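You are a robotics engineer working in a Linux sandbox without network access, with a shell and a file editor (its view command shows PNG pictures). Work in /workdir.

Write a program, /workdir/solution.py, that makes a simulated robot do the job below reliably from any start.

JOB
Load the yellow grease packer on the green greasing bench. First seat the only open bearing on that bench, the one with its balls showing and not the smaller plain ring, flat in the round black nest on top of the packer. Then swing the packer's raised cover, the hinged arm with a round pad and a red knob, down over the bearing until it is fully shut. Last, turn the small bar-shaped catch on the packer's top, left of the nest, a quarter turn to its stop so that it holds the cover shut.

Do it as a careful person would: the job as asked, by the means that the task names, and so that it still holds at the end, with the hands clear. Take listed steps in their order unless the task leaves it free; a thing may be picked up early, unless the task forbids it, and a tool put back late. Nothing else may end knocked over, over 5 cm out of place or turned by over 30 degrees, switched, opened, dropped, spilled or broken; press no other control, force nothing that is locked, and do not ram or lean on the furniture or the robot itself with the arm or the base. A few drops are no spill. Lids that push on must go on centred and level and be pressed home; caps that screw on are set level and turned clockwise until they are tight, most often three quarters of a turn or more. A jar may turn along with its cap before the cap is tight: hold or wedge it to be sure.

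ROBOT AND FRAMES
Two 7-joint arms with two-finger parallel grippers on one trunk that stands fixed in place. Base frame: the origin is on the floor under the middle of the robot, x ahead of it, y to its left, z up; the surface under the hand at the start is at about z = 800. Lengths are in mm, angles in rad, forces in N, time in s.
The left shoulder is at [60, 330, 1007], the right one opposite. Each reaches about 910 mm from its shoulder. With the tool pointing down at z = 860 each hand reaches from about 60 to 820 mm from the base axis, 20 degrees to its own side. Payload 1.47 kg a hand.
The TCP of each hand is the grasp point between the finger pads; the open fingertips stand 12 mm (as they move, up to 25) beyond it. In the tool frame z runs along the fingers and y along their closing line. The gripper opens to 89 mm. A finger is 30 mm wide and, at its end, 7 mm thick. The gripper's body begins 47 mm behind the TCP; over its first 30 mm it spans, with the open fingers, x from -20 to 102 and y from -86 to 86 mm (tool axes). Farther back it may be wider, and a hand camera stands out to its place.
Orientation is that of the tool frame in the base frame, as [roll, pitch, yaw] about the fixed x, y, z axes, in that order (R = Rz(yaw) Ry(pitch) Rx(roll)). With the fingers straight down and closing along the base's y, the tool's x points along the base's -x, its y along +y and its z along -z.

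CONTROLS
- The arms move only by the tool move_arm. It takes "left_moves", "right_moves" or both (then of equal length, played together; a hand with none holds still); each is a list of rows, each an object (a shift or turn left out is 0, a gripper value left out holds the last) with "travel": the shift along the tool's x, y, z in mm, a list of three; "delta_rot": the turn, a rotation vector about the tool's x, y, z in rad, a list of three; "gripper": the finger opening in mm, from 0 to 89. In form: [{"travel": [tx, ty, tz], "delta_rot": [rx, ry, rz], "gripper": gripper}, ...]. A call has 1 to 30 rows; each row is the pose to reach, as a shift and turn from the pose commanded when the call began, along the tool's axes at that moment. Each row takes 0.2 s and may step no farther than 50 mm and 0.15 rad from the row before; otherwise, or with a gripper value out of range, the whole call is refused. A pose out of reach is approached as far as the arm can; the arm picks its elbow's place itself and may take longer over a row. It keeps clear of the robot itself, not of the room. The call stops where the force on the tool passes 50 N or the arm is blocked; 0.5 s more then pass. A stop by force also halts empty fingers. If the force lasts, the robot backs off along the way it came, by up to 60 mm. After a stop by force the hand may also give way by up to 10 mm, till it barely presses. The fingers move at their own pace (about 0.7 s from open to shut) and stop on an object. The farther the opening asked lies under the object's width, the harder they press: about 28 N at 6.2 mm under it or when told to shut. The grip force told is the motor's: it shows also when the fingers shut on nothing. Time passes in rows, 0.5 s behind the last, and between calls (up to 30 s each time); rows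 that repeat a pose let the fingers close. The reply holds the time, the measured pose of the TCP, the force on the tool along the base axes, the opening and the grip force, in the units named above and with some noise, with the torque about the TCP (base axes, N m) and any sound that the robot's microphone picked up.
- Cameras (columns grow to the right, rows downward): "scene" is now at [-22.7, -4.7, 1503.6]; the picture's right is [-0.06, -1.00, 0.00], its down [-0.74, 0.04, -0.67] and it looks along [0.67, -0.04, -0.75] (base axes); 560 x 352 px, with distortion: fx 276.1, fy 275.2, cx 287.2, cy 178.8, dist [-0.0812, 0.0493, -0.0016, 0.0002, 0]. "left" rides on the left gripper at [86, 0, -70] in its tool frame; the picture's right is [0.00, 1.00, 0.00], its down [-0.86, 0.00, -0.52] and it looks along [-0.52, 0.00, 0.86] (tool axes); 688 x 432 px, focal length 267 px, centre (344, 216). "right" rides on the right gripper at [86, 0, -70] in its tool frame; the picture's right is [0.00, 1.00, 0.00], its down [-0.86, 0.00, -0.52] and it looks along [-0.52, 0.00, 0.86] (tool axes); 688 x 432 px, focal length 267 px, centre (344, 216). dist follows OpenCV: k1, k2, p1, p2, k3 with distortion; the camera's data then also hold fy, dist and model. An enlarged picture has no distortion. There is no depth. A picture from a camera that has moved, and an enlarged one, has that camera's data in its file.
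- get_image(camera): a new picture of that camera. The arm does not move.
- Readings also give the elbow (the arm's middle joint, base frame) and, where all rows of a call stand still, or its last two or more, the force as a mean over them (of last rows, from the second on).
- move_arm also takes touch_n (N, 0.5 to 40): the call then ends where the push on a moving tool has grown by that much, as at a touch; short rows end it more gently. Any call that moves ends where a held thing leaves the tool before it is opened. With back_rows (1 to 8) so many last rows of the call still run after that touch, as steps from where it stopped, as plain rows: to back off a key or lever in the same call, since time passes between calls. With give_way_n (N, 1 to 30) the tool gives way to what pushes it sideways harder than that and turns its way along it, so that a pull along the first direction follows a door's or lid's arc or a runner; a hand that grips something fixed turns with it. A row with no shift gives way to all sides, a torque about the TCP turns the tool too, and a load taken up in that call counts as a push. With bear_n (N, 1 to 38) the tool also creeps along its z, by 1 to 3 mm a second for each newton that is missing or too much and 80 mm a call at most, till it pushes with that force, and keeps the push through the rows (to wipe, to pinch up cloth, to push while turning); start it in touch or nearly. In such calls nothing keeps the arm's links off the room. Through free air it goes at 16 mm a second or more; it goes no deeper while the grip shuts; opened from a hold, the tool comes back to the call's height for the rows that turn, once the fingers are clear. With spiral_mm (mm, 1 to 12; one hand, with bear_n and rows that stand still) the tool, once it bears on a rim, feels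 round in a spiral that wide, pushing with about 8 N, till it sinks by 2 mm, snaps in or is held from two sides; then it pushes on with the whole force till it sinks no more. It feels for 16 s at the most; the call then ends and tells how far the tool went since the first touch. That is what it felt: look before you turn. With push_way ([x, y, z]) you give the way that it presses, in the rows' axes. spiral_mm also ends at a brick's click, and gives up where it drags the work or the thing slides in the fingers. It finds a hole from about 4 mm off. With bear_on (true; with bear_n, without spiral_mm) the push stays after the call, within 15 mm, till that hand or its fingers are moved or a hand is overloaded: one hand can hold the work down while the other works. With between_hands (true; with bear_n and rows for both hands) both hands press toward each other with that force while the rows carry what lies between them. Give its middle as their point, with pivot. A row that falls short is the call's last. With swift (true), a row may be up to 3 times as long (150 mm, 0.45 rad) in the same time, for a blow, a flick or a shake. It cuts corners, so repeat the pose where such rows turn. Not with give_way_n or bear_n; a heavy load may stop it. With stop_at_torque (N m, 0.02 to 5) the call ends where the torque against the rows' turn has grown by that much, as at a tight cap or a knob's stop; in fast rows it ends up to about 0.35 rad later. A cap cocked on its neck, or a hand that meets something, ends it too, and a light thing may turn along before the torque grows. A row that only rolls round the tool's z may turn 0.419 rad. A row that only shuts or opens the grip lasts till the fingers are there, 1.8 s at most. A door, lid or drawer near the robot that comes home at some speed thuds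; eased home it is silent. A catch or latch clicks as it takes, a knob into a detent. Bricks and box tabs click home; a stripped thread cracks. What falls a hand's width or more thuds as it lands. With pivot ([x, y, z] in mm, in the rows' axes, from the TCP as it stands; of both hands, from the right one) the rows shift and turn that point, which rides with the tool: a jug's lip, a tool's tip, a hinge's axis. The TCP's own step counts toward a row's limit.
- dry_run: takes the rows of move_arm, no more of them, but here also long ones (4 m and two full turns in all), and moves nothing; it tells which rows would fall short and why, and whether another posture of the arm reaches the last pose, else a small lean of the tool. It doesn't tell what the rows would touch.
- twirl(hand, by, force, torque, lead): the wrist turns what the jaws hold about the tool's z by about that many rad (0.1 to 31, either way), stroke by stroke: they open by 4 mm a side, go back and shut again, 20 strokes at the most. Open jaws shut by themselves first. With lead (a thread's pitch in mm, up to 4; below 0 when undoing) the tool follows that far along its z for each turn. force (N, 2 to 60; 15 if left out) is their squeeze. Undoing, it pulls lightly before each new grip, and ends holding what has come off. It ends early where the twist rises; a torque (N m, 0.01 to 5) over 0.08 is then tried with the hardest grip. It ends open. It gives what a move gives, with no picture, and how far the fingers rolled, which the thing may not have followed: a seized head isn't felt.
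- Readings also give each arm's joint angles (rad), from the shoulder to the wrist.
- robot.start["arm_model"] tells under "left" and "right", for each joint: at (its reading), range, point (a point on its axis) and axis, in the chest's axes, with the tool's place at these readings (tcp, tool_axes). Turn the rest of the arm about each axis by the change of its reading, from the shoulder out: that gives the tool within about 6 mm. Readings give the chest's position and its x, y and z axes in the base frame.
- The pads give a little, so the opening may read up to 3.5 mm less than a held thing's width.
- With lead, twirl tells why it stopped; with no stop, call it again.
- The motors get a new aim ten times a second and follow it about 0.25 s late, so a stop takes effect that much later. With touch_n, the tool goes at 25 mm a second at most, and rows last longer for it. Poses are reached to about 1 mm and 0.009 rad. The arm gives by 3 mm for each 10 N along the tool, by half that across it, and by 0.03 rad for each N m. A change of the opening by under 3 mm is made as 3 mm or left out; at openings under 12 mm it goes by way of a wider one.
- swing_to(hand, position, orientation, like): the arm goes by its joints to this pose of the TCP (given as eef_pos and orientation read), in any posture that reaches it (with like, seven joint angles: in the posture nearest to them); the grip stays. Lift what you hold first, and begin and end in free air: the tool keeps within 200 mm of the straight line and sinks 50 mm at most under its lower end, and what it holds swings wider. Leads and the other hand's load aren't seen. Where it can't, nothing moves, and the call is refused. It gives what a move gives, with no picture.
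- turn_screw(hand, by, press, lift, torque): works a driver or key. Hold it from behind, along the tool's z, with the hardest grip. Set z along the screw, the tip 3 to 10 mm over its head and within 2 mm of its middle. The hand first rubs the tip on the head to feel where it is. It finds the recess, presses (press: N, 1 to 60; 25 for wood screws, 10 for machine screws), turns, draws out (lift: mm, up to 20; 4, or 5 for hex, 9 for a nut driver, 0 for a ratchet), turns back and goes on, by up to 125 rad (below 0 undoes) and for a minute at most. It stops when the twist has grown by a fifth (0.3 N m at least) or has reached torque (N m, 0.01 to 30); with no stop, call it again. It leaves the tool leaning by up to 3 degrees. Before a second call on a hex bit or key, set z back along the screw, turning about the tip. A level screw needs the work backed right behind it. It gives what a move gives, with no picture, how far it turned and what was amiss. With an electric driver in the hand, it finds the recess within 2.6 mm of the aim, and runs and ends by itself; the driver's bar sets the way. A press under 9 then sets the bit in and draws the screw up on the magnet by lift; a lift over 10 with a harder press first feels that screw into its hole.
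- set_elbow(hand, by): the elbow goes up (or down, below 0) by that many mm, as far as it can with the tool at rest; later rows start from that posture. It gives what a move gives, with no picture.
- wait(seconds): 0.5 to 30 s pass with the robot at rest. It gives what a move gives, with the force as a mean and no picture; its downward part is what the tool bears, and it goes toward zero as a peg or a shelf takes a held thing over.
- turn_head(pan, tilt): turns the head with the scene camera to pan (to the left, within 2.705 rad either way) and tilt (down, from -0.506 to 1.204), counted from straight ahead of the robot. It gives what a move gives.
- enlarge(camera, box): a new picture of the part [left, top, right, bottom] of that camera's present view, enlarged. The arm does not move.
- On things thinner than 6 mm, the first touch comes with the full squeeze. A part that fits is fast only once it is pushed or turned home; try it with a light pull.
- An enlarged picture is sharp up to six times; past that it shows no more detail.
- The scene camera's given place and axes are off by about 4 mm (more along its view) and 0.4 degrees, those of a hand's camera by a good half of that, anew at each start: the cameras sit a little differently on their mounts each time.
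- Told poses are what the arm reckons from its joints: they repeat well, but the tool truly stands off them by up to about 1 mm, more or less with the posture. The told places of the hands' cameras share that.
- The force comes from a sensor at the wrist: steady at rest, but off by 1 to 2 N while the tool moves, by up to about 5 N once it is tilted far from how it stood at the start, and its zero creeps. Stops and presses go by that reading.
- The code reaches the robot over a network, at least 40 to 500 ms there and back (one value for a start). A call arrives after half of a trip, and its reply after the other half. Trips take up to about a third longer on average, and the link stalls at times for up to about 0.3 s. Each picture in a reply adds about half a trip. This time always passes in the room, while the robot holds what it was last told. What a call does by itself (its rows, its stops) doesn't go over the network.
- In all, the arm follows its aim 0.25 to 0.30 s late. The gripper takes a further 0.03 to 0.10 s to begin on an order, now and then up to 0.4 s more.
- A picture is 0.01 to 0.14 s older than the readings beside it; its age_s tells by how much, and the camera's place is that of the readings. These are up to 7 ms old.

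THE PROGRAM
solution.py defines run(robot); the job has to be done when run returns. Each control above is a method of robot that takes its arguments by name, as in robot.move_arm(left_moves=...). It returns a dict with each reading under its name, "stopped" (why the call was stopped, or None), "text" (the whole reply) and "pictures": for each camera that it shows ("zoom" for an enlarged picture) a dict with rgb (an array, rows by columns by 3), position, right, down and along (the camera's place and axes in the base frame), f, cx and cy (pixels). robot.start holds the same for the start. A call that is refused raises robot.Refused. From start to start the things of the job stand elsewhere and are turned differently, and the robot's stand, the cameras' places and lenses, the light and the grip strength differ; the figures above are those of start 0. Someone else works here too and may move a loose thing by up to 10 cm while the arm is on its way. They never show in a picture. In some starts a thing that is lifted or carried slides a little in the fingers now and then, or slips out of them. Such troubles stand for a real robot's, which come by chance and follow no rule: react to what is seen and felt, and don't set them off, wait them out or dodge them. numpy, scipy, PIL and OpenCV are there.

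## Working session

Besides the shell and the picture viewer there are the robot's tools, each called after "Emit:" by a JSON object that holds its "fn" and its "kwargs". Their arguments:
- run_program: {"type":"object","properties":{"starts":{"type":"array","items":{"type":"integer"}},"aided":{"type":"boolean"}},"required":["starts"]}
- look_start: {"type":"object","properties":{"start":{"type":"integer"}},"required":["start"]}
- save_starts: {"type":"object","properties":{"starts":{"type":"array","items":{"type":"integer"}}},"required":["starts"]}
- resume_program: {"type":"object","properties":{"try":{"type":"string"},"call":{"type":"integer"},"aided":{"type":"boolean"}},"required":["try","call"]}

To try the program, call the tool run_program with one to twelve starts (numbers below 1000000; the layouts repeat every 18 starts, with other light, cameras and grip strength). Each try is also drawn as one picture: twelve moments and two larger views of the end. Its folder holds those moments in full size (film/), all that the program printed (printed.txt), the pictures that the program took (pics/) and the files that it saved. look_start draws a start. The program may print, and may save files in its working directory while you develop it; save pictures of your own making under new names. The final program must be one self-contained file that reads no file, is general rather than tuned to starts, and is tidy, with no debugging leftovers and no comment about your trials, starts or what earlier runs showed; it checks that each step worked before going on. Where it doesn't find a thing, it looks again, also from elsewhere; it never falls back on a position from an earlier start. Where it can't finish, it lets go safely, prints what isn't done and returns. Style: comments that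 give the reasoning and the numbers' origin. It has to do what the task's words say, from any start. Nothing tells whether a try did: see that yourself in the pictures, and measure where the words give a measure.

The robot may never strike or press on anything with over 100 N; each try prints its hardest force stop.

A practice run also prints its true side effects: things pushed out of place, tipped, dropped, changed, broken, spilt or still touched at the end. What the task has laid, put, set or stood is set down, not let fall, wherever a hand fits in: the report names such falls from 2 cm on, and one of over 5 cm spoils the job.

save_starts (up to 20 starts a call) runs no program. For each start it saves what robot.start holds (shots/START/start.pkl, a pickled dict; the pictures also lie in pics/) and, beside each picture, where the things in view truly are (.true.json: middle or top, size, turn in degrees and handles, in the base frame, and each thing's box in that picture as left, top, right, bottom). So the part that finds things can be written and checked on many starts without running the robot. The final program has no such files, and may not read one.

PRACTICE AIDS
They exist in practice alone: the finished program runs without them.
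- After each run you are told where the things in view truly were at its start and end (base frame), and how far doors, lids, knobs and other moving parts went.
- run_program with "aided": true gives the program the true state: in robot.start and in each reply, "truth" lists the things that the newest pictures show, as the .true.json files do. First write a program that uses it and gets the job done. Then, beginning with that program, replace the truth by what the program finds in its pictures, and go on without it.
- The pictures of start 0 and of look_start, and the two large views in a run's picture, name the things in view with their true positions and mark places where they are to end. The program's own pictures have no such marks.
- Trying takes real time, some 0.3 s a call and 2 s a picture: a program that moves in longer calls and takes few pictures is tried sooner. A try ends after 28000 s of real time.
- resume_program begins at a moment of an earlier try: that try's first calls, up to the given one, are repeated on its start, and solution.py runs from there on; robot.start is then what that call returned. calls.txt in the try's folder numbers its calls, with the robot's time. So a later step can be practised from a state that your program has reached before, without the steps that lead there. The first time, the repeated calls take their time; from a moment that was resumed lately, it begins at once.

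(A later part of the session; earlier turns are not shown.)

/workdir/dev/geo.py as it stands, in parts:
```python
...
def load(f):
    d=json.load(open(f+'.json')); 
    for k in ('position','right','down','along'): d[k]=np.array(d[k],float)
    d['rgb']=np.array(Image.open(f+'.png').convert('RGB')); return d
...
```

View /workdir/pics/m1.png

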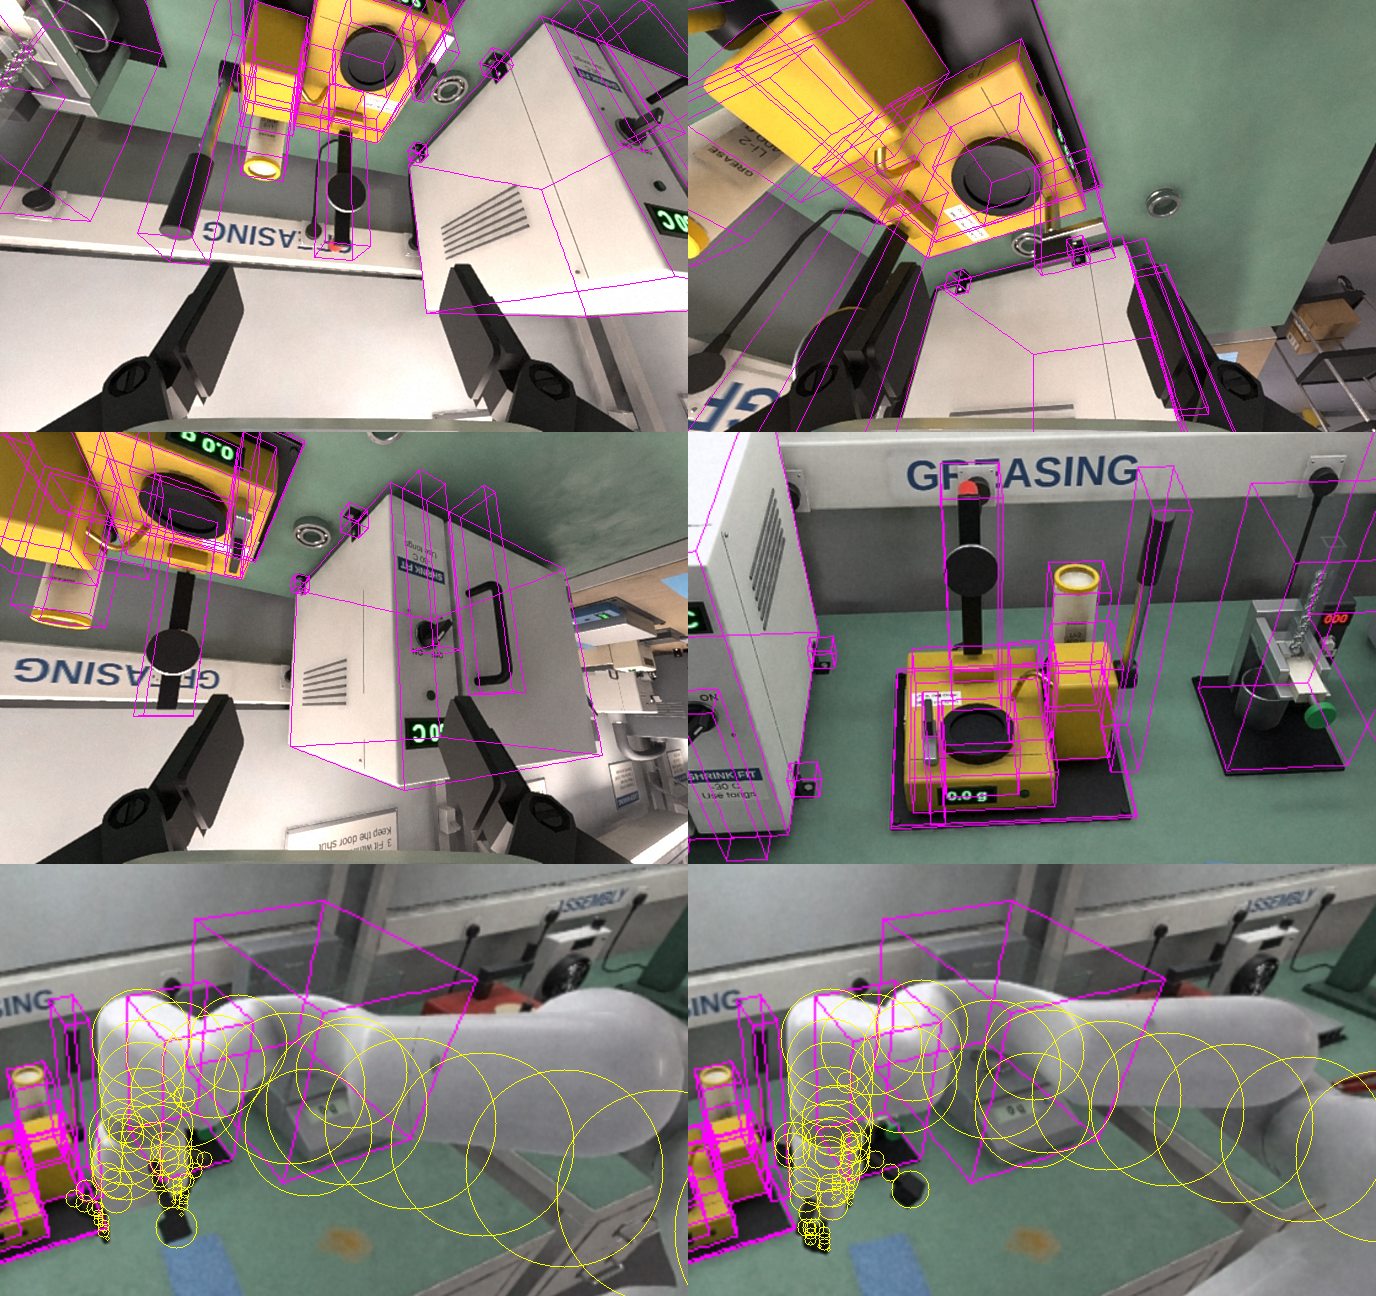

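```bash
cd /workdir; cat > dev/motion.py <<'EOF'
import itertools
from collections import namedtuple

import cv2
import numpy as np
from scipy.ndimage import map_coordinates
from scipy.optimize import least_squares
from scipy.spatial.transform import Rotation

UP = np.array([0.0, 0.0, 1.0])
BENCH = 800.0
BEARING_R, BEARING_H = 31.0, 16.0
NEST_FLOOR, NEST_RIM = 68.0, 76.0
FIXTURES = {
    "plate": (-86, 186, -176, 106, 5),
    "body": (-64, 161, -84, 81, 60),
    "catch": (-83, -17, 45, 61, 144),
    "pipe": (45, 85, -90, -38, 125),
    "pump": (10, 95, -160, -88, 142),
    "cartridge": (105, 170, -158, -92, 175),
    "lever": (-15, 65, -192, -158, 345),
    "nest": (-43, 43, -43, 43, 76),
    "cover": (105, 182, -32, 32, 296),
    "freezer": (-90, 280, 223, 680, 365),
    "freezer foot": (-32, -5, 193, 225, 30),
    "freezer back foot": (200, 230, 193, 225, 30),
    "freezer switch": (-120, -88, 243, 287, 222),
    "freezer handle": (-143, -88, 333, 357, 268),
    "dispenser": (-20, 130, -450, -300, 290),
    "balance": (-110, 280, -800, -500, 340),
}


class Trouble(Exception):
    pass


def vec(*values):
    return np.array(values, float)


def turn(axis, angle):
    x, y, z = axis
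    k = np.array([[0, -z, y], [z, 0, -x], [-y, x, 0]])
    return np.eye(3) + np.sin(angle) * k + (1 - np.cos(angle)) * k @ k


class Pose(namedtuple("Pose", "p yaw lean")):
    @property
    def axes(self):
        return turn(UP, self.yaw) @ turn((0, 1, 0), -self.lean) @ np.diag([-1.0, 1.0, -1.0])

    def shifted(self, by):
        return self._replace(p=self.p + by)

    def backed(self, by):
        return self.shifted(-by * self.axes[:, 2])

    def at_height(self, z):
        return self.shifted((z - self.p[2]) * UP)


def between(a, b, step):
    count = max(np.linalg.norm(b.p - a.p) / step, np.hypot(b.yaw - a.yaw, b.lean - a.lean) / 0.12, 1)
    shares = np.linspace(0, 1, int(np.ceil(count)) + 1)[1:]
    return [Pose(*(u + s * (v - u) for u, v in zip(a, b))) for s in shares]


def tip_length(opening):
    return np.interp(opening, [0, 22, 40, 58, 68, 76, 89], [25, 25.3, 24.5, 22, 19.6, 17.1, 12.6])


def hand_balls(opening):
    tip, half = tip_length(opening), opening / 2
    balls = [(91, 0, -79, 21), (68, 0, -97, 10), (50, 0, -110, 10)]
    balls += [(-46, 0, z, 21) for z in (-90, -106)]
    balls += [(0, 0, z, 42) for z in (-165, -195, -220)] + [(0, -48, -165, 12)]
    for s in (-1, 1):
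        balls += [(x, s * (half + 3.5), tip - 3.5, 3.5) for x in (-11.5, 0, 11.5)]
        balls += [(x, s * (half + 7), tip - d, 7) for x in (-9, 9) for d in (16, 27, 38)]
        balls += [(0, s * (half + y), tip - d, 10) for y, d in ((13, 49), (24, 62), (35, 75))]
        balls += [(x, s * 36, z, 18) for x in (-16, 16) for z in (-63, -85)]
        balls += [(0, s * 18, z, 39) for z in (-90, -115, -135)]
    return np.array(balls, float)


class Packer:
    def __init__(self, x, y, yaw):
        self.origin, self.yaw, self.axes = vec(x, y, BENCH), yaw, turn(UP, yaw)
        self.boxes = dict(FIXTURES)

    def place(self, *local):
        return self.origin + np.asarray(local, float) @ self.axes.T

    def local(self, points):
        return (points - self.origin) @ self.axes

    def clearance(self, balls, ignore=()):
        boxes = np.array([box for name, box in self.boxes.items() if name not in ignore], float)
        p = self.local(balls[:, :3])[:, None]
        low, high = np.c_[boxes[:, 0], boxes[:, 2], np.zeros(len(boxes))], boxes[:, [1, 3, 4]]
        gaps = np.linalg.norm(p - np.clip(p, low, high), axis=2) - balls[:, 3:]
        return gaps.min()


class Hand:
    def __init__(self, robot, side):
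        self.robot, self.side, self.sign = robot, side, 1 if side == "left" else -1
        model, chest = robot.start["arm_model"][side], np.array(robot.start["chest position"])
        self.rest, self.limits = np.array(model["at"]), np.array(model["range"])
        self.joint_points = np.array(model["point"]) + chest
        self.joint_axes = np.array([a / np.linalg.norm(a) for a in np.array(model["axis"])])
        self.rest_tcp, self.rest_axes = np.array(model["tcp"]) + chest, np.array(model["tool_axes"]).T
        self.pose = Pose(self.rest_tcp, 0.0, 0.0)
        self.home = Pose(vec(270, self.sign * 420, 1180), self.sign * 0.9, 0.0)
        self.note(robot.start, 0.0)

    def note(self, reply, yaw):
        self.reply = reply
        self.axes = Rotation.from_euler("xyz", reply[f"{self.side}_orientation"]).as_matrix()
        closing = np.arctan2(-self.axes[0, 1], self.axes[1, 1])
        yaw += (closing - yaw + np.pi) % (2 * np.pi) - np.pi
        lean = np.arctan2(-self.axes[2, 0], -self.axes[2, 2])
        self.pose = Pose(np.array(reply[f"{self.side}_eef_pos"], float), yaw, lean)
        self.joints = np.array(reply[f"{self.side}_joint angles"], float)
        self.opening = reply[f"{self.side}_gripper_width"]
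        self.squeeze = reply[f"{self.side}_grip_force"]
        self.force = np.array(reply.get(f"{self.side}_mean force", reply[f"{self.side}_contact_force"]), float)

    def forward(self, joints):
        rot, shift, points, axes = np.eye(3), np.zeros(3), [], []
        for point, axis, angle in zip(self.joint_points, self.joint_axes, joints - self.rest):
            points.append(rot @ point + shift)
            axes.append(rot @ axis)
            own = turn(axis, angle)
            shift, rot = shift + rot @ (point - own @ point), rot @ own
        return rot @ self.rest_tcp + shift, rot @ self.rest_axes, np.array(points), np.array(axes)

    def solve(self, joints, pose):
        joints, goal = joints.copy(), pose.axes
        for _ in range(12):
            tcp, axes, points, spins = self.forward(joints)
            error = np.r_[(pose.p - tcp) / 300, np.cross(axes.T, goal.T).sum(0) / 2]
            if np.abs(error).max() < 3e-3:
                stretch = np.linalg.norm(points[4] - points[0])
                inside = np.all((joints > self.limits[:, 0] + 0.03) & (joints < self.limits[:, 1] - 0.03))
                return joints if inside and stretch < 640 else None
            jac = np.vstack([np.cross(spins, tcp - points).T / 300, spins.T])
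            joints += jac.T @ np.linalg.solve(jac @ jac.T + 1e-3 * np.eye(6), error)
        return None

    def arm_balls(self, joints):
        _, _, points, spins = self.forward(joints)
        wrist, flange = points[4], points[6]
        fore = spins[4] * np.sign(spins[4] @ (points[3] - wrist))
        crown = flange + (wrist - flange) @ spins[6] * spins[6]
        balls = [(*(wrist + d * fore), 48) for d in range(0, 350, 50)]
        balls += [(*(wrist + d * fore + s * spins[5]), 40) for d in (0, 55, 110) for s in (-50, 50)]
        return np.array(balls + [(*crown, 46), (*((crown + wrist) / 2), 46)])

    def room(self, packer, stops, opening, ignore=(), start=None):
        pose, joints = start or (self.pose, self.joints)
        shape, least = hand_balls(opening), np.inf
        for stop in stops:
            for row in between(pose, stop, 20):
                joints = self.solve(joints, row)
                if joints is None:
                    return -np.inf, None
                hand = np.c_[row.p + shape[:, :3] @ row.axes.T, shape[:, 3]]
                least = min(least, packer.clearance(hand, ignore), packer.clearance(self.arm_balls(joints)) - 10)
            pose = stop
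        return least, (pose, joints)

    def play(self, poses, grip=None, **options):
        while poses:
            batch, poses = poses[:22], poses[22:]
            rows = [{"travel": (self.axes.T @ (pose.p - self.pose.p)).tolist(),
                     "delta_rot": Rotation.from_matrix(self.axes.T @ pose.axes).as_rotvec().tolist()}
                    for pose in batch]
            if grip is not None:
                rows[0]["gripper"] = float(grip)
            reply = self.robot.move_arm(**{f"{self.side}_moves": rows}, **options)
            self.note(reply, batch[-1].yaw if not reply["stopped"] else (self.pose.yaw + batch[-1].yaw) / 2)
            LOG(self, batch[-1], reply)
            if reply["stopped"]:
                return reply["stopped"]
            if poses and np.linalg.norm(self.pose.p - batch[-1].p) > 10:
                return "out of reach"
        return None

    def move(self, *stops, step=35, **options):
        poses, last = [], self.pose
        for stop in stops:
            poses += between(last, stop, step)
            last = stop
        return self.play(poses, **options)

    def grip(self, opening):
        reply = self.robot.move_arm(**{f"{self.side}_moves": [{"gripper": float(opening)}] * 3})
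        self.note(reply, self.pose.yaw)
        LOG(self, self.pose, reply)


def LOG(h, goal, r):
    print(f"{r['t']:6.1f} {h.side[0]} goal", goal.p.round(1), round(goal.yaw, 2), round(goal.lean, 2), "err", (h.pose.p - goal.p).round(1),
          "F", h.force.round(1), "w", h.opening, h.squeeze, "j3,7", h.joints[[2, 6]], (r["stopped"] or "")[:110],
          {k: v for k, v in r.items() if "heard" in k or "reach" in k} or "")
EOF
cat > /tmp/a.py <<'EOF'
import sys,pickle,time,json; sys.path.insert(0,'dev')
from motion import *
np.set_printoptions(suppress=True,precision=2,linewidth=200)
class Rb: pass
def grasp_pose(c,yaw,lean,depth):
    P=Pose(np.zeros(3),yaw,lean); s=min(7,30*abs(lean))*np.sign(lean)
    return P.shifted(c-depth*UP-P.axes@vec(s,0,tip_length(60)))
for i,extra in ((7,None),(5,None),(6,None),(16,None),(2,None),(0,None),(10,None)):
    rb=Rb(); rb.start=pickle.load(open(f'shots/{i}/start.pkl','rb'))
    T={t['name']:t for t in json.load(open(f'shots/{i}/pics/000_scene.true.json'))['things']}
    N=T['grease packer nest']['top']; B=np.array(T['open bearing']['centre'])+8*UP
    pk=Packer(N[0],N[1],0)
    print('start',i,N,B)
    for side in ('right','left'):
        h=Hand(rb,side); res=[]; t0=time.time()
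        for lean in (-40,-30,0,10,15,20,25,30):
            best=[]
            for yaw in range(-340,341,10):
                if not (-330<=yaw*-h.sign<=60): continue
                g=grasp_pose(B,np.radians(yaw),np.radians(lean),9)
                sh=hand_balls(74); c=pk.clearance(np.c_[g.p+sh[:,:3]@g.axes.T,sh[:,3]],('plate',))
                if c<0: continue
                q=h.joints; ps=h.pose
                for row in between(ps,g._replace(p=ps.p),100)[1::3]+between(g._replace(p=ps.p),g,80):
                    q=h.solve(q,row)
                    if q is None: break
                if q is None: continue
                best.append((yaw,int(min(c,pk.clearance(h.arm_balls(q))-10))))
            best=[b for b in best if b[1]>0]
            if best:
                m=max(b[1] for b in best); print('  ',side,'lean',lean,[b for b in best if b[1]>=min(20,m-4)][-9:] if side=='right' else [b for b in best if b[1]>=min(20,m-4)][:9])
EOF
time python3 /tmp/a.py
```

```text
start 7 [615.0, -25.0, 868.0] [660. 143. 816.]
   right lean -30 [(-140, 2), (-130, 3), (-120, 3), (-110, 1)]
   right lean 15 [(-310, 1), (-290, 1)]
   left lean -40 [(210, 1)]
   left lean -30 [(220, 2), (230, 3), (240, 3), (250, 1)]
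start 5 [615.0, -25.0, 868.0] [451. 377. 816.]
   left lean -40 [(120, 18), (130, 18), (140, 19), (150, 20), (160, 21)]
   left lean -30 [(160, 12), (170, 12)]
   left lean 10 [(320, 4), (330, 8)]
   left lean 15 [(-10, 9), (320, 9), (330, 12)]
   left lean 20 [(-20, 17), (310, 17), (320, 18), (330, 19)]
   left lean 25 [(310, 26), (320, 27), (330, 26)]
   left lean 30 [(310, 30), (320, 34), (330, 27)]
start 6 [665.0, -25.0, 868.0] [528. 228. 816.]
   right lean 30 [(0, 4), (10, 5), (20, 5), (30, 4)]
   left lean 30 [(0, 4), (10, 5), (20, 5), (30, 4), (40, 3), (50, 2)]
start 16 [565.0, 25.0, 868.0] [409. 244. 816.]
   right lean -40 [(-170, 12), (-160, 12), (-150, 11), (-140, 11), (-130, 12), (-120, 13), (-110, 14), (-100, 15), (-90, 11)]
   right lean -30 [(-200, 7), (-190, 9), (-100, 8), (-90, 8)]
   right lean 10 [(-280, 6), (-10, 5), (0, 3)]
   right lean 15 [(-280, 11), (-10, 9)]
   right lean 20 [(-280, 12), (-10, 10), (0, 13), (10, 11), (20, 11), (30, 10), (40, 10)]
   right lean 25 [(0, 18), (10, 21), (20, 21), (30, 21), (40, 21)]
   right lean 30 [(0, 20), (10, 27), (20, 31), (30, 32), (40, 32)]
   left lean -40 [(190, 12), (200, 12), (210, 11), (220, 11), (230, 12), (240, 13), (250, 14), (260, 15), (270, 11)]
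   left lean -30 [(160, 7), (170, 9), (260, 8), (270, 8)]
   left lean 10 [(-10, 5), (0, 3), (70, 4), (80, 6)]
   left lean 15 [(-10, 9), (70, 7), (80, 11)]
   left lean 20 [(-10, 10), (0, 13), (10, 11), (20, 11), (30, 10), (40, 10), (50, 11), (60, 12), (70, 13)]
   left lean 25 [(0, 18), (10, 21), (20, 21), (30, 21), (40, 21), (50, 21), (60, 21), (70, 19)]
   left lean 30 [(0, 20), (10, 27), (20, 31), (30, 32), (40, 32), (50, 30), (60, 24), (70, 20)]
start 2 [615.0, -25.0, 868.0] [496. -32. 816.]
   right lean -40 [(-190, 20), (-180, 25), (-170, 31), (-160, 28)]
   right lean -30 [(-180, 22), (-170, 25)]
   right lean 0 [(-180, 7), (-170, 10), (0, 7), (10, 11)]
   right lean 10 [(10, 21), (20, 20)]
   right lean 15 [(10, 25), (20, 22)]
   right lean 20 [(0, 20), (10, 26), (20, 23)]
   right lean 25 [(0, 21), (10, 27), (20, 24)]
   right lean 30 [(0, 22), (10, 28), (20, 26), (30, 20)]
   left lean -40 [(170, 20), (180, 25), (190, 31), (200, 28), (210, 23)]
   left lean -30 [(180, 22), (190, 25)]
   left lean 0 [(10, 11), (20, 15)]
   left lean 10 [(10, 21), (20, 20)]
   left lean 15 [(10, 25), (20, 22)]
   left lean 20 [(0, 20), (10, 26), (20, 23)]
   left lean 25 [(0, 21), (10, 27), (20, 24)]
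   left lean 30 [(0, 22), (10, 28), (20, 26), (30, 20)]
start 0 [615.0, -25.0, 868.0] [270.  -2. 816.]
   right lean -40 [(-60, 168), (-50, 165), (-40, 144), (-30, 117), (-20, 94), (-10, 76), (0, 65), (10, 65), (20, 73)]
   right lean -30 [(-50, 173), (-40, 162), (-30, 144), (-20, 128), (-10, 117), (0, 111), (10, 112), (20, 116), (30, 126)]
   right lean 0 [(-40, 206), (-30, 205), (-20, 201), (-10, 197), (0, 196), (10, 196), (20, 197), (30, 201), (40, 205)]
   right lean 10 [(-40, 213), (-30, 217), (-20, 214), (-10, 211), (0, 210), (10, 210), (20, 212), (30, 214), (40, 217)]
   right lean 15 [(-40, 217), (-30, 223), (-20, 221), (-10, 220), (0, 219), (10, 219), (20, 220), (30, 221), (40, 224)]
   right lean 20 [(-40, 220), (-30, 225), (-20, 230), (-10, 230), (0, 230), (10, 230), (20, 230), (30, 230), (40, 225)]
   right lean 25 [(-40, 221), (-30, 226), (-20, 231), (-10, 237), (0, 241), (10, 241), (20, 238), (30, 231), (40, 226)]
   right lean 30 [(-40, 222), (-30, 227), (-20, 233), (-10, 239), (0, 246), (10, 246), (20, 239), (30, 233), (40, 227)]
   left lean -40 [(-20, 94), (-10, 75), (0, 65), (10, 65), (20, 73), (30, 89), (40, 92), (50, 93), (60, 104)]
   left lean -30 [(-20, 128), (-10, 117), (0, 111), (10, 111), (20, 116), (30, 126), (40, 132), (50, 132), (60, 139)]
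   left lean 0 [(-30, 205), (-20, 201), (-10, 197), (0, 196), (10, 196), (20, 197), (30, 201), (40, 205), (50, 207)]
   left lean 10 [(-30, 217), (-20, 214), (-10, 211), (0, 210), (10, 210), (20, 212), (30, 214), (40, 217), (50, 215)]
   left lean 15 [(-30, 221), (-20, 221), (-10, 220), (0, 219), (10, 219), (20, 220), (30, 221), (40, 224), (50, 218)]
   left lean 20 [(-40, 216), (-30, 223), (-20, 230), (-10, 230), (0, 230), (10, 230), (20, 230), (30, 230), (40, 225)]
   left lean 25 [(-40, 214), (-30, 226), (-20, 231), (-10, 237), (0, 241), (10, 241), (20, 238), (30, 231), (40, 226)]
   left lean 30 [(-30, 227), (-20, 233), (-10, 239), (0, 246), (10, 246), (20, 239), (30, 233), (40, 227), (50, 222)]
start 10 [565.0, -25.0, 868.0] [ 247. -178.  816.]
   right lean -40 [(-200, 230), (-80, 192), (-70, 182), (-60, 158), (-50, 135), (-40, 118), (-30, 108), (-20, 91), (-10, 82)]
   right lean -30 [(-200, 227), (-80, 189), (-70, 181), (-60, 176), (-50, 165), (-40, 153), (-30, 137), (-20, 126), (-10, 120)]
   right lean 0 [(-50, 191), (-40, 199), (-30, 209), (-20, 213), (-10, 209), (0, 205), (10, 204), (20, 204), (30, 205)]
   right lean 10 [(-80, 182), (-70, 184), (-60, 189), (-50, 196), (-40, 205), (-30, 216), (-20, 223), (-10, 223), (0, 221)]
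   right lean 15 [(-100, 184), (-90, 181), (-80, 182), (-70, 185), (-60, 191), (-50, 199), (-40, 209), (-30, 218), (-20, 224)]
   right lean 20 [(-100, 181), (-90, 179), (-80, 181), (-70, 186), (-60, 193), (-50, 203), (-40, 214), (-30, 220), (-20, 225)]
   right lean 25 [(-250, 181), (-100, 177), (-90, 178), (-80, 181), (-70, 187), (-60, 196), (-50, 207), (-40, 217), (-30, 222)]
   right lean 30 [(-100, 174), (-90, 176), (-80, 181), (-70, 189), (-60, 199), (-50, 211), (-40, 218), (-30, 223)]
   left lean -40 [(-20, 91), (-10, 82), (0, 80), (10, 86), (20, 97), (30, 107), (40, 102), (50, 106), (60, 120)]
   left lean -30 [(-40, 135), (-30, 131), (-20, 126), (-10, 120), (0, 119), (10, 123), (20, 131), (30, 136), (40, 147)]
   left lean 0 [(-40, 199), (-30, 209), (-20, 213), (-10, 209), (0, 205), (10, 204), (20, 204), (30, 205), (40, 208)]
   left lean 10 [(-40, 205), (-30, 216), (-20, 223), (-10, 223), (0, 221), (10, 220), (20, 220), (30, 221), (40, 223)]
   left lean 15 [(-40, 209), (-30, 218), (-20, 224), (-10, 229), (0, 230), (10, 229), (20, 229), (30, 230), (40, 230)]
   left lean 20 [(-40, 214), (-30, 220), (-20, 225), (-10, 230), (0, 237), (10, 240), (20, 240), (30, 237), (40, 231)]
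   left lean 25 [(-40, 217), (-30, 222), (-20, 226), (-10, 232), (0, 238), (10, 245), (20, 245), (30, 238), (40, 232)]
   left lean 30 [(-30, 223), (-20, 227), (-10, 233), (0, 239), (10, 246), (20, 247), (30, 240), (40, 233), (50, 227)]
real	0m23.489s
user	0m23.247s
sys	0m0.188s
```

```bash
cd /workdir; cat dev/motion.py > solution.py; cat >> solution.py <<'EOF'
def T(rep,name):
    for t in rep['truth']:
        if t['name']==name: return t
def run(robot):
    np.set_printoptions(suppress=True)
    L,R=Hand(robot,'left'),Hand(robot,'right')
    N=np.array(T(robot.start,'grease packer nest')['top']); B=np.array(T(robot.start,'open bearing')['centre'])
    L.move(L.home)
    yaw=-0.3
    def look(zoom=True):
        r=robot.enlarge(camera='right',box=[204,170,484,380]) if zoom else robot.get_image(camera='right')
        t=T(r,'open bearing'); print('      bearing',t and (t['centre'],t['tilt'],t['foot_top_z'],t['size']),'tcp',R.pose.p)
    R.move(Pose(vec(N[0]-80,N[1],1030),yaw,0),grip=62); look(0)
    R.move(Pose(vec(N[0],N[1],1000),yaw,0),Pose(vec(N[0],N[1],903),yaw,0)); look(0); look()
    R.move(Pose(vec(N[0],N[1],1000),yaw,0),Pose(vec(B[0],B[1],1000),yaw,0),Pose(vec(B[0],B[1],920),yaw,0),grip=76); look(0)
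    R.move(Pose(vec(B[0],B[1],850),yaw,0)); R.move(Pose(vec(B[0],B[1],829),yaw,0),touch_n=5,step=10); look()
    R.grip(50); look()
    R.move(Pose(vec(B[0],B[1],860),yaw,0)); look()
    R.move(Pose(vec(B[0],B[1],990),yaw,0),Pose(vec(N[0],N[1],990),yaw,0),Pose(vec(N[0],N[1],912),yaw,0)); look()
    for dx,dy in ((0,0),(1,0),(0,1),(-1,0),(2,0),(-2,0),(0,2),(2,-2),(3.5,0)):
        print('OFFSET',dx,dy)
        g=Pose(vec(N[0]+dx,N[1]+dy,910),yaw,0)
        R.move(g); R.move(g)
        R.move(g.at_height(895),touch_n=3,step=2)
        if R.pose.p[2]>901:
            r=robot.move_arm(right_moves=[{}]*3,bear_n=8,spiral_mm=4); R.note(r,yaw); LOG(R,g,r)
            print('   ',[l for l in r['text'].split('\n') if not l.startswith(('left','right_','chest','head','t:','right joints'))], r['right_ft_torque'])
        look()
        R.move(R.pose.at_height(912),step=5)
    g=Pose(vec(N[0],N[1],910),yaw,0)
    R.move(g); R.move(g); R.move(g.at_height(895),touch_n=3,step=2)
    if R.pose.p[2]>901:
        r=robot.move_arm(right_moves=[{}]*3,bear_n=8,spiral_mm=4); R.note(r,yaw); LOG(R,g,r)
    R.grip(70); look()
    R.move(R.pose.at_height(990)); look(0)
EOF
```

```text
(no output)
```

Emit:
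{"fn": "run_program", "kwargs": {"starts": [8], "aided": true}}

```text
start 8: the program ran to its end; ended at 149 s after 75 calls; force stops 0; side effects: none; picture: runs/008_start8/film.png
truly, at the start (base frame, mm): open bearing middle [378.0, -21.0, 808.0], turned -80.0 degrees; grease packer nest top [615.0, -25.0, 868.0], turned -90.0 degrees; grease packer clamp middle [741.0, -25.0, 1009.0], turned to 95.0 degrees (shut 0.0, open 95.0); grease packer catch middle [571.0, 28.0, 922.0], turned to 90.0 degrees (shut 0.0, open 90.0); shrink freezer power switch middle [510.0, 240.0, 1000.0], turned to 90.0 degrees (shut 0.0, open 90.0); grease pump lever middle [640.0, -200.0, 1024.0], turned to -0.0 degrees (shut 0.0, open 50.0); inner ring middle [370.0, 242.0, 808.0], turned 78.0 degrees; inner ring middle [378.0, -21.0, 808.0], turned to 0.0 degrees (shut 0.0, open 360.0); shrink freezer door middle [528.0, 460.0, 990.0], turned to 0.0 degrees (shut 0.0, open 115.0); grease rag middle [360.0, -298.0, 801.0], its own corners [[270.0, -232.0, 801.0], [271.0, -233.0, 803.0], [466.0, -272.0, 802.0], [466.0, -269.0, 801.0]], 53% lying open
truly, at the end (base frame, mm): open bearing middle [616.0, -25.0, 881.0], turned -90.0 degrees; grease packer nest top [615.0, -25.0, 868.0], turned -90.0 degrees; grease packer clamp middle [741.0, -25.0, 1009.0], turned to 95.0 degrees (shut 0.0, open 95.0); grease packer catch middle [571.0, 28.0, 922.0], turned to 90.0 degrees (shut 0.0, open 90.0); inner ring middle [616.0, -25.0, 881.0], turned to -0.0 degrees (shut 0.0, open 360.0); grease pump lever middle [640.0, -200.0, 1024.0], turned to -0.0 degrees (shut 0.0, open 50.0); grease cartridge middle [751.0, -150.0, 895.0], turned -90.0 degrees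; shrink freezer power switch middle [510.0, 240.0, 1000.0], turned to 90.0 degrees (shut 0.0, open 90.0); shrink freezer door middle [528.0, 460.0, 990.0], turned to 0.0 degrees (shut 0.0, open 115.0); steel ball middle [670.0, -400.0, 986.0], turned 90.0 degrees; steel ball middle [670.0, -400.0, 1000.0], turned 90.0 degrees; steel ball middle [670.0, -400.0, 972.0], turned 90.0 degrees; steel ball middle [670.0, -400.0, 959.0], turned 90.0 degrees; steel ball middle [670.0, -400.0, 945.0], turned 90.0 degrees; ball dispenser plunger middle [629.0, -400.0, 918.0], slid to -0.0 (shut 0.0, open 23.0); steel ball middle [670.0, -400.0, 931.0], turned 90.0 degrees
truly, parts that move: grease packer clamp turns from 0 (shut) to 95 (open) degrees: 95 at the start, 95 to 95 on the way, 95 at the end; grease packer catch turns from 0 (shut) to 90 (open) degrees: 90 at the start, 90 to 90 on the way, 90 at the end; shrink freezer power switch turns from 0 (shut) to 90 (open) degrees: 90 at the start, 90 to 90 on the way, 90 at the end; grease pump lever turns from 0 (shut) to 50 (open) degrees: -0 at the start, -0 to -0 on the way, -0 at the end; inner ring turns from 0 (shut) to 360 (open) degrees: 0 at the start, 0 to 0 on the way, 0 at the end; shrink freezer door turns from 0 (shut) to 115 (open) degrees: 0 at the start, 0 to 0 on the way, 0 at the end; ball dispenser plunger slides from 0 (shut) to 23 (open) mm: -0 at the start, -0 to -0 on the way, -0 at the end; inner ring turns from 0 (shut) to 360 (open) degrees: 0 at the start, 0 to 0 on the way, 0 at the end
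8.9 24.8 j3,7 [-0.279 -2.431]  
OFFSET 2 -2
 112.2 r goal [617. -27. 910.] -0.3 0.0 err [0.2 0.1 0.1] F [-0.2  0.2 -2.1] w 58.9 24.1 j3,7 [-0.278 -2.436]  
 113.2 r goal [617. -27. 910.] -0.3 0.0 err [-0.1  0.1  0.2] F [-0.2  0.3 -2.1] w 58.9 24.0 j3,7 [-0.279 -2.436]  
 115.4 r goal [617. -27. 895.] -0.3 0.0 err [0.  0.3 5.5] F [-0.5  0.3 -1.3] w 58.9 23.8 j3,7 [-0.272 -2.443] stopped in row 8 (right hand): the force on the tool changed by as much as was asked; the commanded pose now l 
      bearing ([619.0, -28.0, 883.0], 9, [869.0, 897.0], [62.0, 59.0, 16.0]) tcp [617.  -26.7 900.5]
 117.2 r goal [617.  -26.7 912. ] -0.3 0.0 err [-0.3 -0.6  0.1] F [-0.3  0.2 -1.8] w 58.9 24.9 j3,7 [-0.271 -2.44 ]  
OFFSET 3.5 0
 118.1 r goal [618.5 -25.  910. ] -0.3 0.0 err [ 0.  -0.4  0. ] F [ 0.1  0.1 -1.9] w 58.9 24.0 j3,7 [-0.265 -2.438]  
 119.1 r goal [618.5 -25.  910. ] -0.3 0.0 err [-0.3 -0.1 -0.4] F [ 0.1  0.1 -2. ] w 58.9 24.7 j3,7 [-0.269 -2.431]  
 121.2 r goal [618.5 -25.  895. ] -0.3 0.0 err [0.2 0.8 6.3] F [-0.1  0.4 -1.9] w 58.9 24.6 j3,7 [-0.264 -2.431] stopped in row 7 (right hand): the force on the tool changed by as much as was asked; the commanded pose now l 
 138.6 r goal [618.5 -25.  910. ] -0.3 0 err [ -6.1  -0.2 -12.8] F [-2.1 -1.   5.9] w 59.2 24.4 j3,7 [-0.216 -2.482]  
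    ['the right tool went since the first touch: [-6.9, -1.0, -4.1]'] [-0.05, 0.18, -0.18]
      bearing ([614.0, -26.0, 881.0], 9, [868.0, 894.0], [62.0, 59.0, 16.0]) tcp [612.4 -25.2 897.2]
 140.5 r goal [612.4 -25.2 912. ] -0.23 0.01 err [ 2.7 -8.3 -6.1] F [ 0.   0.5 -2.1] w 59.2 24.4 j3,7 [-0.222 -2.485]  
 141.6 r goal [615. -25. 910.] -0.3 0.0 err [ 0.5 -0.5  0. ] F [-0.1  0.2 -1.9] w 59.2 24.6 j3,7 [-0.222 -2.419]  
 142.6 r goal [615. -25. 910.] -0.3 0.0 err [0.  0.6 0.7] F [ 0.2  0.3 -1.9] w 59.2 24.6 j3,7 [-0.225 -2.409]  
 145.0 r goal [615. -25. 895.] -0.3 0.0 err [0.1 0.2 4.4] F [-0.2  0.9 -2.2] w 59.2 24.9 j3,7 [-0.215 -2.419] stopped in row 8 (right hand): the force on the tool changed by as much as was asked; the commanded pose now l 
 146.6 r goal [615.  -24.8 899.5] -0.3 -0.0 err [0. 0. 0.] F [ 0.   0.3 -0.2] w 69.6 0.1 j3,7 [-0.215 -2.419]  
      bearing ([616.0, -25.0, 881.0], 10, [868.0, 894.0], [62.0, 59.0, 16.0]) tcp [615.  -24.8 899.5]
 148.4 r goal [615.  -24.8 990. ] -0.3 -0.0 err [-0.2 -0.3  0.9] F [-0.1  0.3  0.1] w 69.6 0.1 j3,7 [-0.199 -2.4  ]  
      bearing ([616.0, -25.0, 881.0], 10, [868.0, 894.0], [62.0, 59.0, 16.0]) tcp [614.8 -25.1 990.9]
```

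```bash
cd /workdir; d=$(ls -d runs/* | tail -1); cat $d/printed.txt | sed -E 's/j3,7 \[[^]]*\]//; s/goal \[[^]]*\] [-0-9. ]*//; s/the force on the tool changed.*/touch/' | cut -c1-250 | grep -vE "err.*F.*w [0-9. ]*$" | head -70
```

```text
      bearing ([378.0, -21.0, 808.0], 0, [800.0, 816.0], [62.0, 59.0, 16.0]) tcp [ 534.9  -25.1 1031.2]
      bearing ([378.0, -21.0, 808.0], 0, [800.0, 816.0], [62.0, 59.0, 16.0]) tcp [614.4 -25.3 902.2]
      bearing ([378.0, -21.0, 808.0], 0, [800.0, 816.0], [62.0, 59.0, 16.0]) tcp [614.4 -25.3 902.2]
      bearing ([378.0, -21.0, 808.0], 0, [800.0, 816.0], [62.0, 59.0, 16.0]) tcp [378.4 -21.1 919.2]
      bearing ([378.0, -21.0, 808.0], 0, [800.0, 816.0], [62.0, 59.0, 16.0]) tcp [378.2 -21.3 828.8]
      bearing ([378.0, -21.0, 808.0], 0, [800.0, 816.0], [62.0, 59.0, 16.0]) tcp [377.9 -21.3 828.7]
      bearing ([379.0, -21.0, 840.0], 0, [831.0, 848.0], [62.0, 59.0, 16.0]) tcp [378.7 -21.1 860. ]
      bearing ([614.0, -26.0, 892.0], 0, [884.0, 900.0], [62.0, 59.0, 16.0]) tcp [614.4 -26.2 912.8]
OFFSET 0 0
      bearing ([615.0, -25.0, 876.0], 0, [868.0, 884.0], [62.0, 59.0, 16.0]) tcp [614.9 -24.7 896.6]
OFFSET 1 0
  34.1 r err [-0.7  0.1  8.1] F [ 0.  -0.1 -2.2] w 61.2 28.0  stopped in row 6 (right hand): touch
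  45.5 r err [ -0.1   1.2 -13.2] F [-0.9  0.1  5.6] w 60.8 27.8  stopped in row 3 (right hand): it sank and bears again, or is held from two sides; the commanded pose is now t 
    ['the right tool went since the first touch: [0.7, 0.4, -3.4]', 'stopped in row 3 (right hand): it sank and bears again, or is held from two sides; the commanded pose is now the measured one'] [0.02, -0.05, 0.0]
      bearing ([616.0, -24.0, 877.0], 0, [868.0, 885.0], [62.0, 59.0, 16.0]) tcp [615.9 -23.8 896.8]
OFFSET 0 1
  51.3 r err [0.5 0.9 9.1] F [ 0.1  0.1 -1.7] w 60.8 28.0  stopped in row 6 (right hand): touch
  61.5 r err [-2.3  0.2 -9.3] F [-1.3 -2.2  5.6] w 59.6 24.9  stopped in row 3 (right hand): it sank and bears again, or is held from two sides; the commanded pose is now t 
    ['the right tool went since the first touch: [-2.8, -0.5, -3.3]', 'stopped in row 3 (right hand): it sank and bears again, or is held from two sides; the commanded pose is now the measured one'] [0.01, 0.0, -0.01]
      bearing ([615.0, -24.0, 881.0], 7, [869.0, 894.0], [62.0, 59.0, 16.0]) tcp [612.7 -23.8 900.7]
OFFSET -1 0
  66.9 r err [ 0.1 -0.3 10.3] F [-0.1  0.2 -1.9] w 59.6 25.4  stopped in row 5 (right hand): touch
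  76.4 r err [ -1.5  -0.6 -12.6] F [-1.3  1.3  5.3] w 59.2 25.0  stopped in row 3 (right hand): it sank and bears again, or is held from two sides; the commanded pose is now t 
    ['the right tool went since the first touch: [-1.4, -1.4, -4.5]', 'stopped in row 3 (right hand): it sank and bears again, or is held from two sides; the commanded pose is now the measured one'] [-0.01, -0.01, -0.02]
      bearing ([615.0, -26.0, 878.0], 4, [868.0, 889.0], [62.0, 59.0, 16.0]) tcp [612.5 -25.6 897.4]
OFFSET 2 0
  82.1 r err [ 0.2 -0.3  8.3] F [-0.1  0.2 -1.4] w 59.2 24.8  stopped in row 6 (right hand): touch
  93.3 r err [ -2.6   0.2 -11.3] F [-1.9  0.2  5.8] w 58.9 24.5  stopped in row 3 (right hand): it sank and bears again, or is held from two sides; the commanded pose is now t 
    ['the right tool went since the first touch: [-3.1, 0.1, -4.4]', 'stopped in row 3 (right hand): it sank and bears again, or is held from two sides; the commanded pose is now the measured one'] [0.03, 0.01, -0.01]
      bearing ([616.0, -25.0, 881.0], 9, [867.0, 894.0], [62.0, 59.0, 16.0]) tcp [614.4 -24.8 898.7]
OFFSET -2 0
  99.5 r err [ 0.3 -0.2  3.9] F [-0.1  0.2 -1.6] w 58.9 24.7  stopped in row 8 (right hand): touch
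      bearing ([615.0, -26.0, 881.0], 9, [867.0, 894.0], [62.0, 59.0, 16.0]) tcp [613.3 -25.2 898.9]
OFFSET 0 2
 105.1 r err [0.1 0.3 8.6] F [-0.3  0.1 -1.6] w 58.9 24.4  stopped in row 6 (right hand): touch
 109.5 r err [ -1.1  -1.5 -11.8] F [-1.7 -1.2  4.8] w 58.9 24.7  stopped in row 3 (right hand): it sank and bears again, or is held from two sides; the commanded pose is now t 
    ['the right tool went since the first touch: [-1.9, -2.0, -5.3]', 'stopped in row 3 (right hand): it sank and bears again, or is held from two sides; the commanded pose is now the measured one'] [-0.02, -0.02, 0.0]
      bearing ([616.0, -25.0, 881.0], 9, [867.0, 894.0], [62.0, 59.0, 16.0]) tcp [613.9 -24.5 898.2]
OFFSET 2 -2
 115.4 r err [0.  0.3 5.5] F [-0.5  0.3 -1.3] w 58.9 23.8  stopped in row 8 (right hand): touch
      bearing ([619.0, -28.0, 883.0], 9, [869.0, 897.0], [62.0, 59.0, 16.0]) tcp [617.  -26.7 900.5]
OFFSET 3.5 0
 121.2 r err [0.2 0.8 6.3] F [-0.1  0.4 -1.9] w 58.9 24.6  stopped in row 7 (right hand): touch
    ['the right tool went since the first touch: [-6.9, -1.0, -4.1]'] [-0.05, 0.18, -0.18]
      bearing ([614.0, -26.0, 881.0], 9, [868.0, 894.0], [62.0, 59.0, 16.0]) tcp [612.4 -25.2 897.2]
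 145.0 r err [0.1 0.2 4.4] F [-0.2  0.9 -2.2] w 59.2 24.9  stopped in row 8 (right hand): touch
      bearing ([616.0, -25.0, 881.0], 10, [868.0, 894.0], [62.0, 59.0, 16.0]) tcp [615.  -24.8 899.5]
      bearing ([616.0, -25.0, 881.0], 10, [868.0, 894.0], [62.0, 59.0, 16.0]) tcp [614.8 -25.1 990.9]
```

```bash
cd /workdir; cat dev/motion.py > solution.py; cat >> solution.py <<'EOF'
def T(rep,name):
    for t in rep['truth']:
        if t['name']==name: return t
def holding(point, at, yaw, lean):
    pose=Pose(np.zeros(3),yaw,lean)
    return pose.shifted(at-pose.axes@point)
def run(robot):
    global LOG
    np.set_printoptions(suppress=True)
    L,R=Hand(robot,'left'),Hand(robot,'right')
    N=np.array(T(robot.start,'grease packer nest')['top']); B=np.array(T(robot.start,'open bearing')['centre'])
    L.move(L.home)
    yaw=-0.3
    def look(zoom=True):
        r=robot.get_image(camera='scene')
        r=robot.get_image(camera='right')
        t=T(r,'open bearing'); print('      bearing',t and (t['centre'],t['tilt'],t['foot_top_z']),'tcp',R.pose.p)
    R.move(Pose(vec(B[0],B[1],1000),yaw,0),Pose(vec(B[0],B[1],920),yaw,0),grip=76)
    R.move(Pose(vec(B[0],B[1],850),yaw,0)); R.move(Pose(vec(B[0],B[1],829),yaw,0),touch_n=5,step=10)
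    R.grip(50)
    b=R.axes.T@(B-8*UP-R.pose.p); print('b',b)
    R.move(Pose(vec(B[0],B[1],990),yaw,0),Pose(vec(N[0],N[1],990),yaw,0),Pose(vec(N[0],N[1],915),yaw,0)); look()
    LOG=lambda *a:None
    ahead=turn(UP,yaw)[:,0]; side=turn(UP,yaw)[:,1]
    for dx,dy in ((0,0),(1,0),(0,1),(-1,0),(0,-1),(1.5,1.5),(-1.5,-1.5),(1.5,-1.5),(-1.5,1.5),(0,2.5),(2.5,0)):
        c=N+8*UP+dx*ahead+dy*side; tip=0.16; out=[]
        def rec(s): out.append(f"{(R.pose.p+R.axes@b-N-8*UP)@turn(UP,yaw)}"+('T' if s else '')+f" F{R.force.round(0)}")
        np.set_printoptions(precision=1,suppress=True)
        g=holding(b,c+2.5*ahead+8*UP,yaw,tip); R.move(g); R.move(g)
        rec(R.move(holding(b,c+2.5*ahead+1.8*UP,yaw,tip),touch_n=2.5,step=1.5))
        rec(R.move(R.pose.shifted(-5*ahead),touch_n=2.5,step=0.5))
        edge=b+vec(31,0,-2); at=R.pose.p+R.axes@edge-0.3*ahead
        rec(R.play([holding(edge,at,yaw,l) for l in np.linspace(tip,0,9)[1:]],touch_n=5))
        rec(R.move(R.pose.shifted(-9*UP),touch_n=6,step=1.5))
        print('OFFSET',dx,dy,*out)
        look()
        R.move(R.pose.at_height(915),step=5)
EOF
```

```text
(no output)
```

Emit:
{"fn": "run_program", "kwargs": {"starts": [8], "aided": true}}

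```text
start 8: the program ran to its end; ended at 157 s after 107 calls; force stops 0; side effects: dry bearing is still touched; picture: runs/009_start8/film.png
truly, at the start (base frame, mm): open bearing middle [378.0, -21.0, 808.0], turned -80.0 degrees; grease packer nest top [615.0, -25.0, 868.0], turned -90.0 degrees; grease packer clamp middle [741.0, -25.0, 1009.0], turned to 95.0 degrees (shut 0.0, open 95.0); grease packer catch middle [571.0, 28.0, 922.0], turned to 90.0 degrees (shut 0.0, open 90.0); shrink freezer power switch middle [510.0, 240.0, 1000.0], turned to 90.0 degrees (shut 0.0, open 90.0); grease pump lever middle [640.0, -200.0, 1024.0], turned to -0.0 degrees (shut 0.0, open 50.0); inner ring middle [370.0, 242.0, 808.0], turned 78.0 degrees; inner ring middle [378.0, -21.0, 808.0], turned to 0.0 degrees (shut 0.0, open 360.0); shrink freezer door middle [528.0, 460.0, 990.0], turned to 0.0 degrees (shut 0.0, open 115.0); grease rag middle [360.0, -298.0, 801.0], its own corners [[270.0, -232.0, 801.0], [271.0, -233.0, 803.0], [466.0, -272.0, 802.0], [466.0, -269.0, 801.0]], 53% lying open
truly, at the end (base frame, mm): open bearing middle [615.0, -24.0, 893.0], turned -89.0 degrees; grease packer nest top [615.0, -25.0, 868.0], turned -90.0 degrees; grease packer clamp middle [741.0, -25.0, 1009.0], turned to 95.0 degrees (shut 0.0, open 95.0); grease packer catch middle [571.0, 28.0, 922.0], turned to 90.0 degrees (shut 0.0, open 90.0); inner ring middle [615.0, -24.0, 893.0], turned to 3.3 degrees (shut 0.0, open 360.0); grease cartridge middle [751.0, -150.0, 895.0], turned -90.0 degrees; grease pump lever middle [640.0, -200.0, 1024.0], turned to -0.0 degrees (shut 0.0, open 50.0); shrink freezer power switch middle [510.0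, 240.0, 1000.0], turned to 90.0 degrees (shut 0.0, open 90.0); shrink freezer door middle [528.0, 460.0, 990.0], turned to 0.0 degrees (shut 0.0, open 115.0); ball dispenser plunger middle [629.0, -400.0, 918.0], slid to -0.0 (shut 0.0, open 23.0); inner ring middle [370.0, 242.0, 808.0], turned 78.0 degrees; steel ball middle [670.0, -400.0, 931.0], turned 90.0 degrees; steel ball middle [670.0, -400.0, 945.0], turned 90.0 degrees; steel ball middle [670.0, -400.0, 959.0], turned 90.0 degrees; steel ball middle [670.0, -400.0, 972.0], turned 90.0 degrees; steel ball cup middle [688.0, -392.0, 834.0], turned 90.0 degrees
truly, parts that move: grease packer clamp turns from 0 (shut) to 95 (open) degrees: 95 at the start, 95 to 95 on the way, 95 at the end; grease packer catch turns from 0 (shut) to 90 (open) degrees: 90 at the start, 90 to 90 on the way, 90 at the end; shrink freezer power switch turns from 0 (shut) to 90 (open) degrees: 90 at the start, 90 to 90 on the way, 90 at the end; grease pump lever turns from 0 (shut) to 50 (open) degrees: -0 at the start, -0 to -0 on the way, -0 at the end; inner ring turns from 0 (shut) to 360 (open) degrees: 0 at the start, 0 to 0 on the way, 0 at the end; shrink freezer door turns from 0 (shut) to 115 (open) degrees: 0 at the start, 0 to 0 on the way, 0 at the end; inner ring turns from 0 (shut) to 360 (open) degrees: -0 at the start, -0 to -0 on the way, -0 at the end; inner ring turns from 0 (shut) to 360 (open) degrees: -0 at the start, -0 to -0 on the way, -0 at the end
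ing ([615.0, -25.0, 892.0], 0, [884.0, 900.0]) tcp [615.1 -24.5 914.6]
OFFSET 0 0 [1.7 0.2 1.7] F[-0. -0. -2.] [-0.4 -0.2  2.5]T F[ 0. -1. -2.] [-0.8 -0.3 -2.9] F[ 1. -2. -2.] [-0.4  0.2 -8. ]T F[ 0. -1. -2.]
      bearing ([615.0, -24.0, 876.0], 0, [868.0, 884.0]) tcp [614.6 -24.1 897.5]
OFFSET 1 0 [3.6 0.9 2.3] F[-0. -0. -2.] [-0.3 -0.4  1.5] F[ 1. -2. -2.] [-0.8 -0.1 -3. ] F[ 2. -2. -2.] [-0.4  0.1 -7.9]T F[ 1. -1. -2.]
      bearing ([615.0, -24.0, 876.0], 0, [868.0, 884.0]) tcp [614.6 -24.3 897.6]
OFFSET 0 1 [3.2 1.4 2.7] F[-0. -0. -2.] [-0.5  0.5  2.7]T F[ 1. -1. -1.] [-0.1  0.8  0.6]T F[ 2. -1. -0.] [-0.5  0.4  0.2]T F[ 2. -2. -1.]
      bearing ([614.0, -24.0, 883.0], 4, [873.0, 893.0]) tcp [613.8 -23.7 905.7]
OFFSET -1 0 [ 2.2 -0.1  1.9] F[-0.  0. -2.] [-0.4  0.3  2.3]T F[ 1. -0. -1.] [-0.5 -0.1 -3.1] F[ 2. -0. -2.] [-0.1  0.2 -7. ]T F[ 1. -0. -1.]
      bearing ([615.0, -24.0, 876.0], 0, [868.0, 884.0]) tcp [614.7 -24.1 898.5]
OFFSET 0 -1 [ 1.9 -1.2  1.7] F[-0.  0. -2.] [-0.2 -1.   2.3]T F[ 0.  0. -2.] [-0.1 -0.8 -2.9] F[ 2. -0. -2.] [-0.1 -0.2 -6.9]T F[ 0.  0. -1.]
      bearing ([615.0, -25.0, 876.0], 0, [868.0, 884.0]) tcp [614.6 -24.5 898.6]
OFFSET 1.5 1.5 [3.6 0.9 2.5] F[-0.  0. -2.] [0.4 1.1 2.1]T F[ 0. -1. -1.] [-0.1  0.5 -2.7] F[ 0. -1. -2.] [ 0.   0.6 -6.9]T F[ 0. -0. -2.]
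      bearing ([615.0, -24.0, 876.0], 0, [868.0, 884.0]) tcp [615.2 -23.9 898.6]
OFFSET -1.5 -1.5 [ 0.9 -1.1  1.9] F[-0.  0. -2.] [-0.3 -1.3  2.6]T F[ 1.  0. -2.] [-0.4 -0.5 -2.9] F[ 1. -0. -2.] [-0.1 -0.7 -7. ]T F[ 1.  0. -2.]
      bearing ([614.0, -25.0, 876.0], 0, [868.0, 884.0]) tcp [614.6 -25.  898.5]
OFFSET 1.5 -1.5 [ 3.9 -1.3  1.7] F[-0.  0. -2.] [ 0.1 -1.4  1.9]T F[ 1.  0. -2.] [ 0.  -1.3 -3.2] F[ 1.  0. -2.] [-0.  -0.9 -6.9]T F[ 0.  0. -2.]
      bearing ([615.0, -25.0, 876.0], 0, [868.0, 884.0]) tcp [614.6 -25.2 898.6]
OFFSET -1.5 1.5 [0.8 2.1 2.8]T F[-0.  0. -2.] [0.3 1.3 3.2]T F[ 0. -1. -2.] [0.1 1.3 1.3]T F[ 2. -2. -0.] [-0.   0.9  1. ]T F[ 2. -2. -1.]
      bearing ([615.0, -23.0, 884.0], 2, [875.0, 893.0]) tcp [614.1 -23.2 906.5]
OFFSET 0 2.5 [3.  2.5 3. ]T F[-0.  0. -2.] [0.8 1.8 3.1]T F[ 0. -1. -2.] [0.9 2.6 1.7]T F[ 2. -1. -0.] [0.8 1.8 0.9]T F[ 3. -2. -2.]
      bearing ([616.0, -23.0, 884.0], 0, [876.0, 892.0]) tcp [615.6 -22.7 906.4]
OFFSET 2.5 0 [4.8 0.7 1.6] F[-0.  0. -2.] [0.1 0.  1.7] F[ 0.  0. -2.] [-0.2  0.  -3.8] F[ 1. -1. -2.] [-0.   0.5 -6.8]T F[ 1. -0. -2.]
      bearing ([615.0, -24.0, 877.0], 1, [868.0, 885.0]) tcp [615.2 -23.8 898.7]
```

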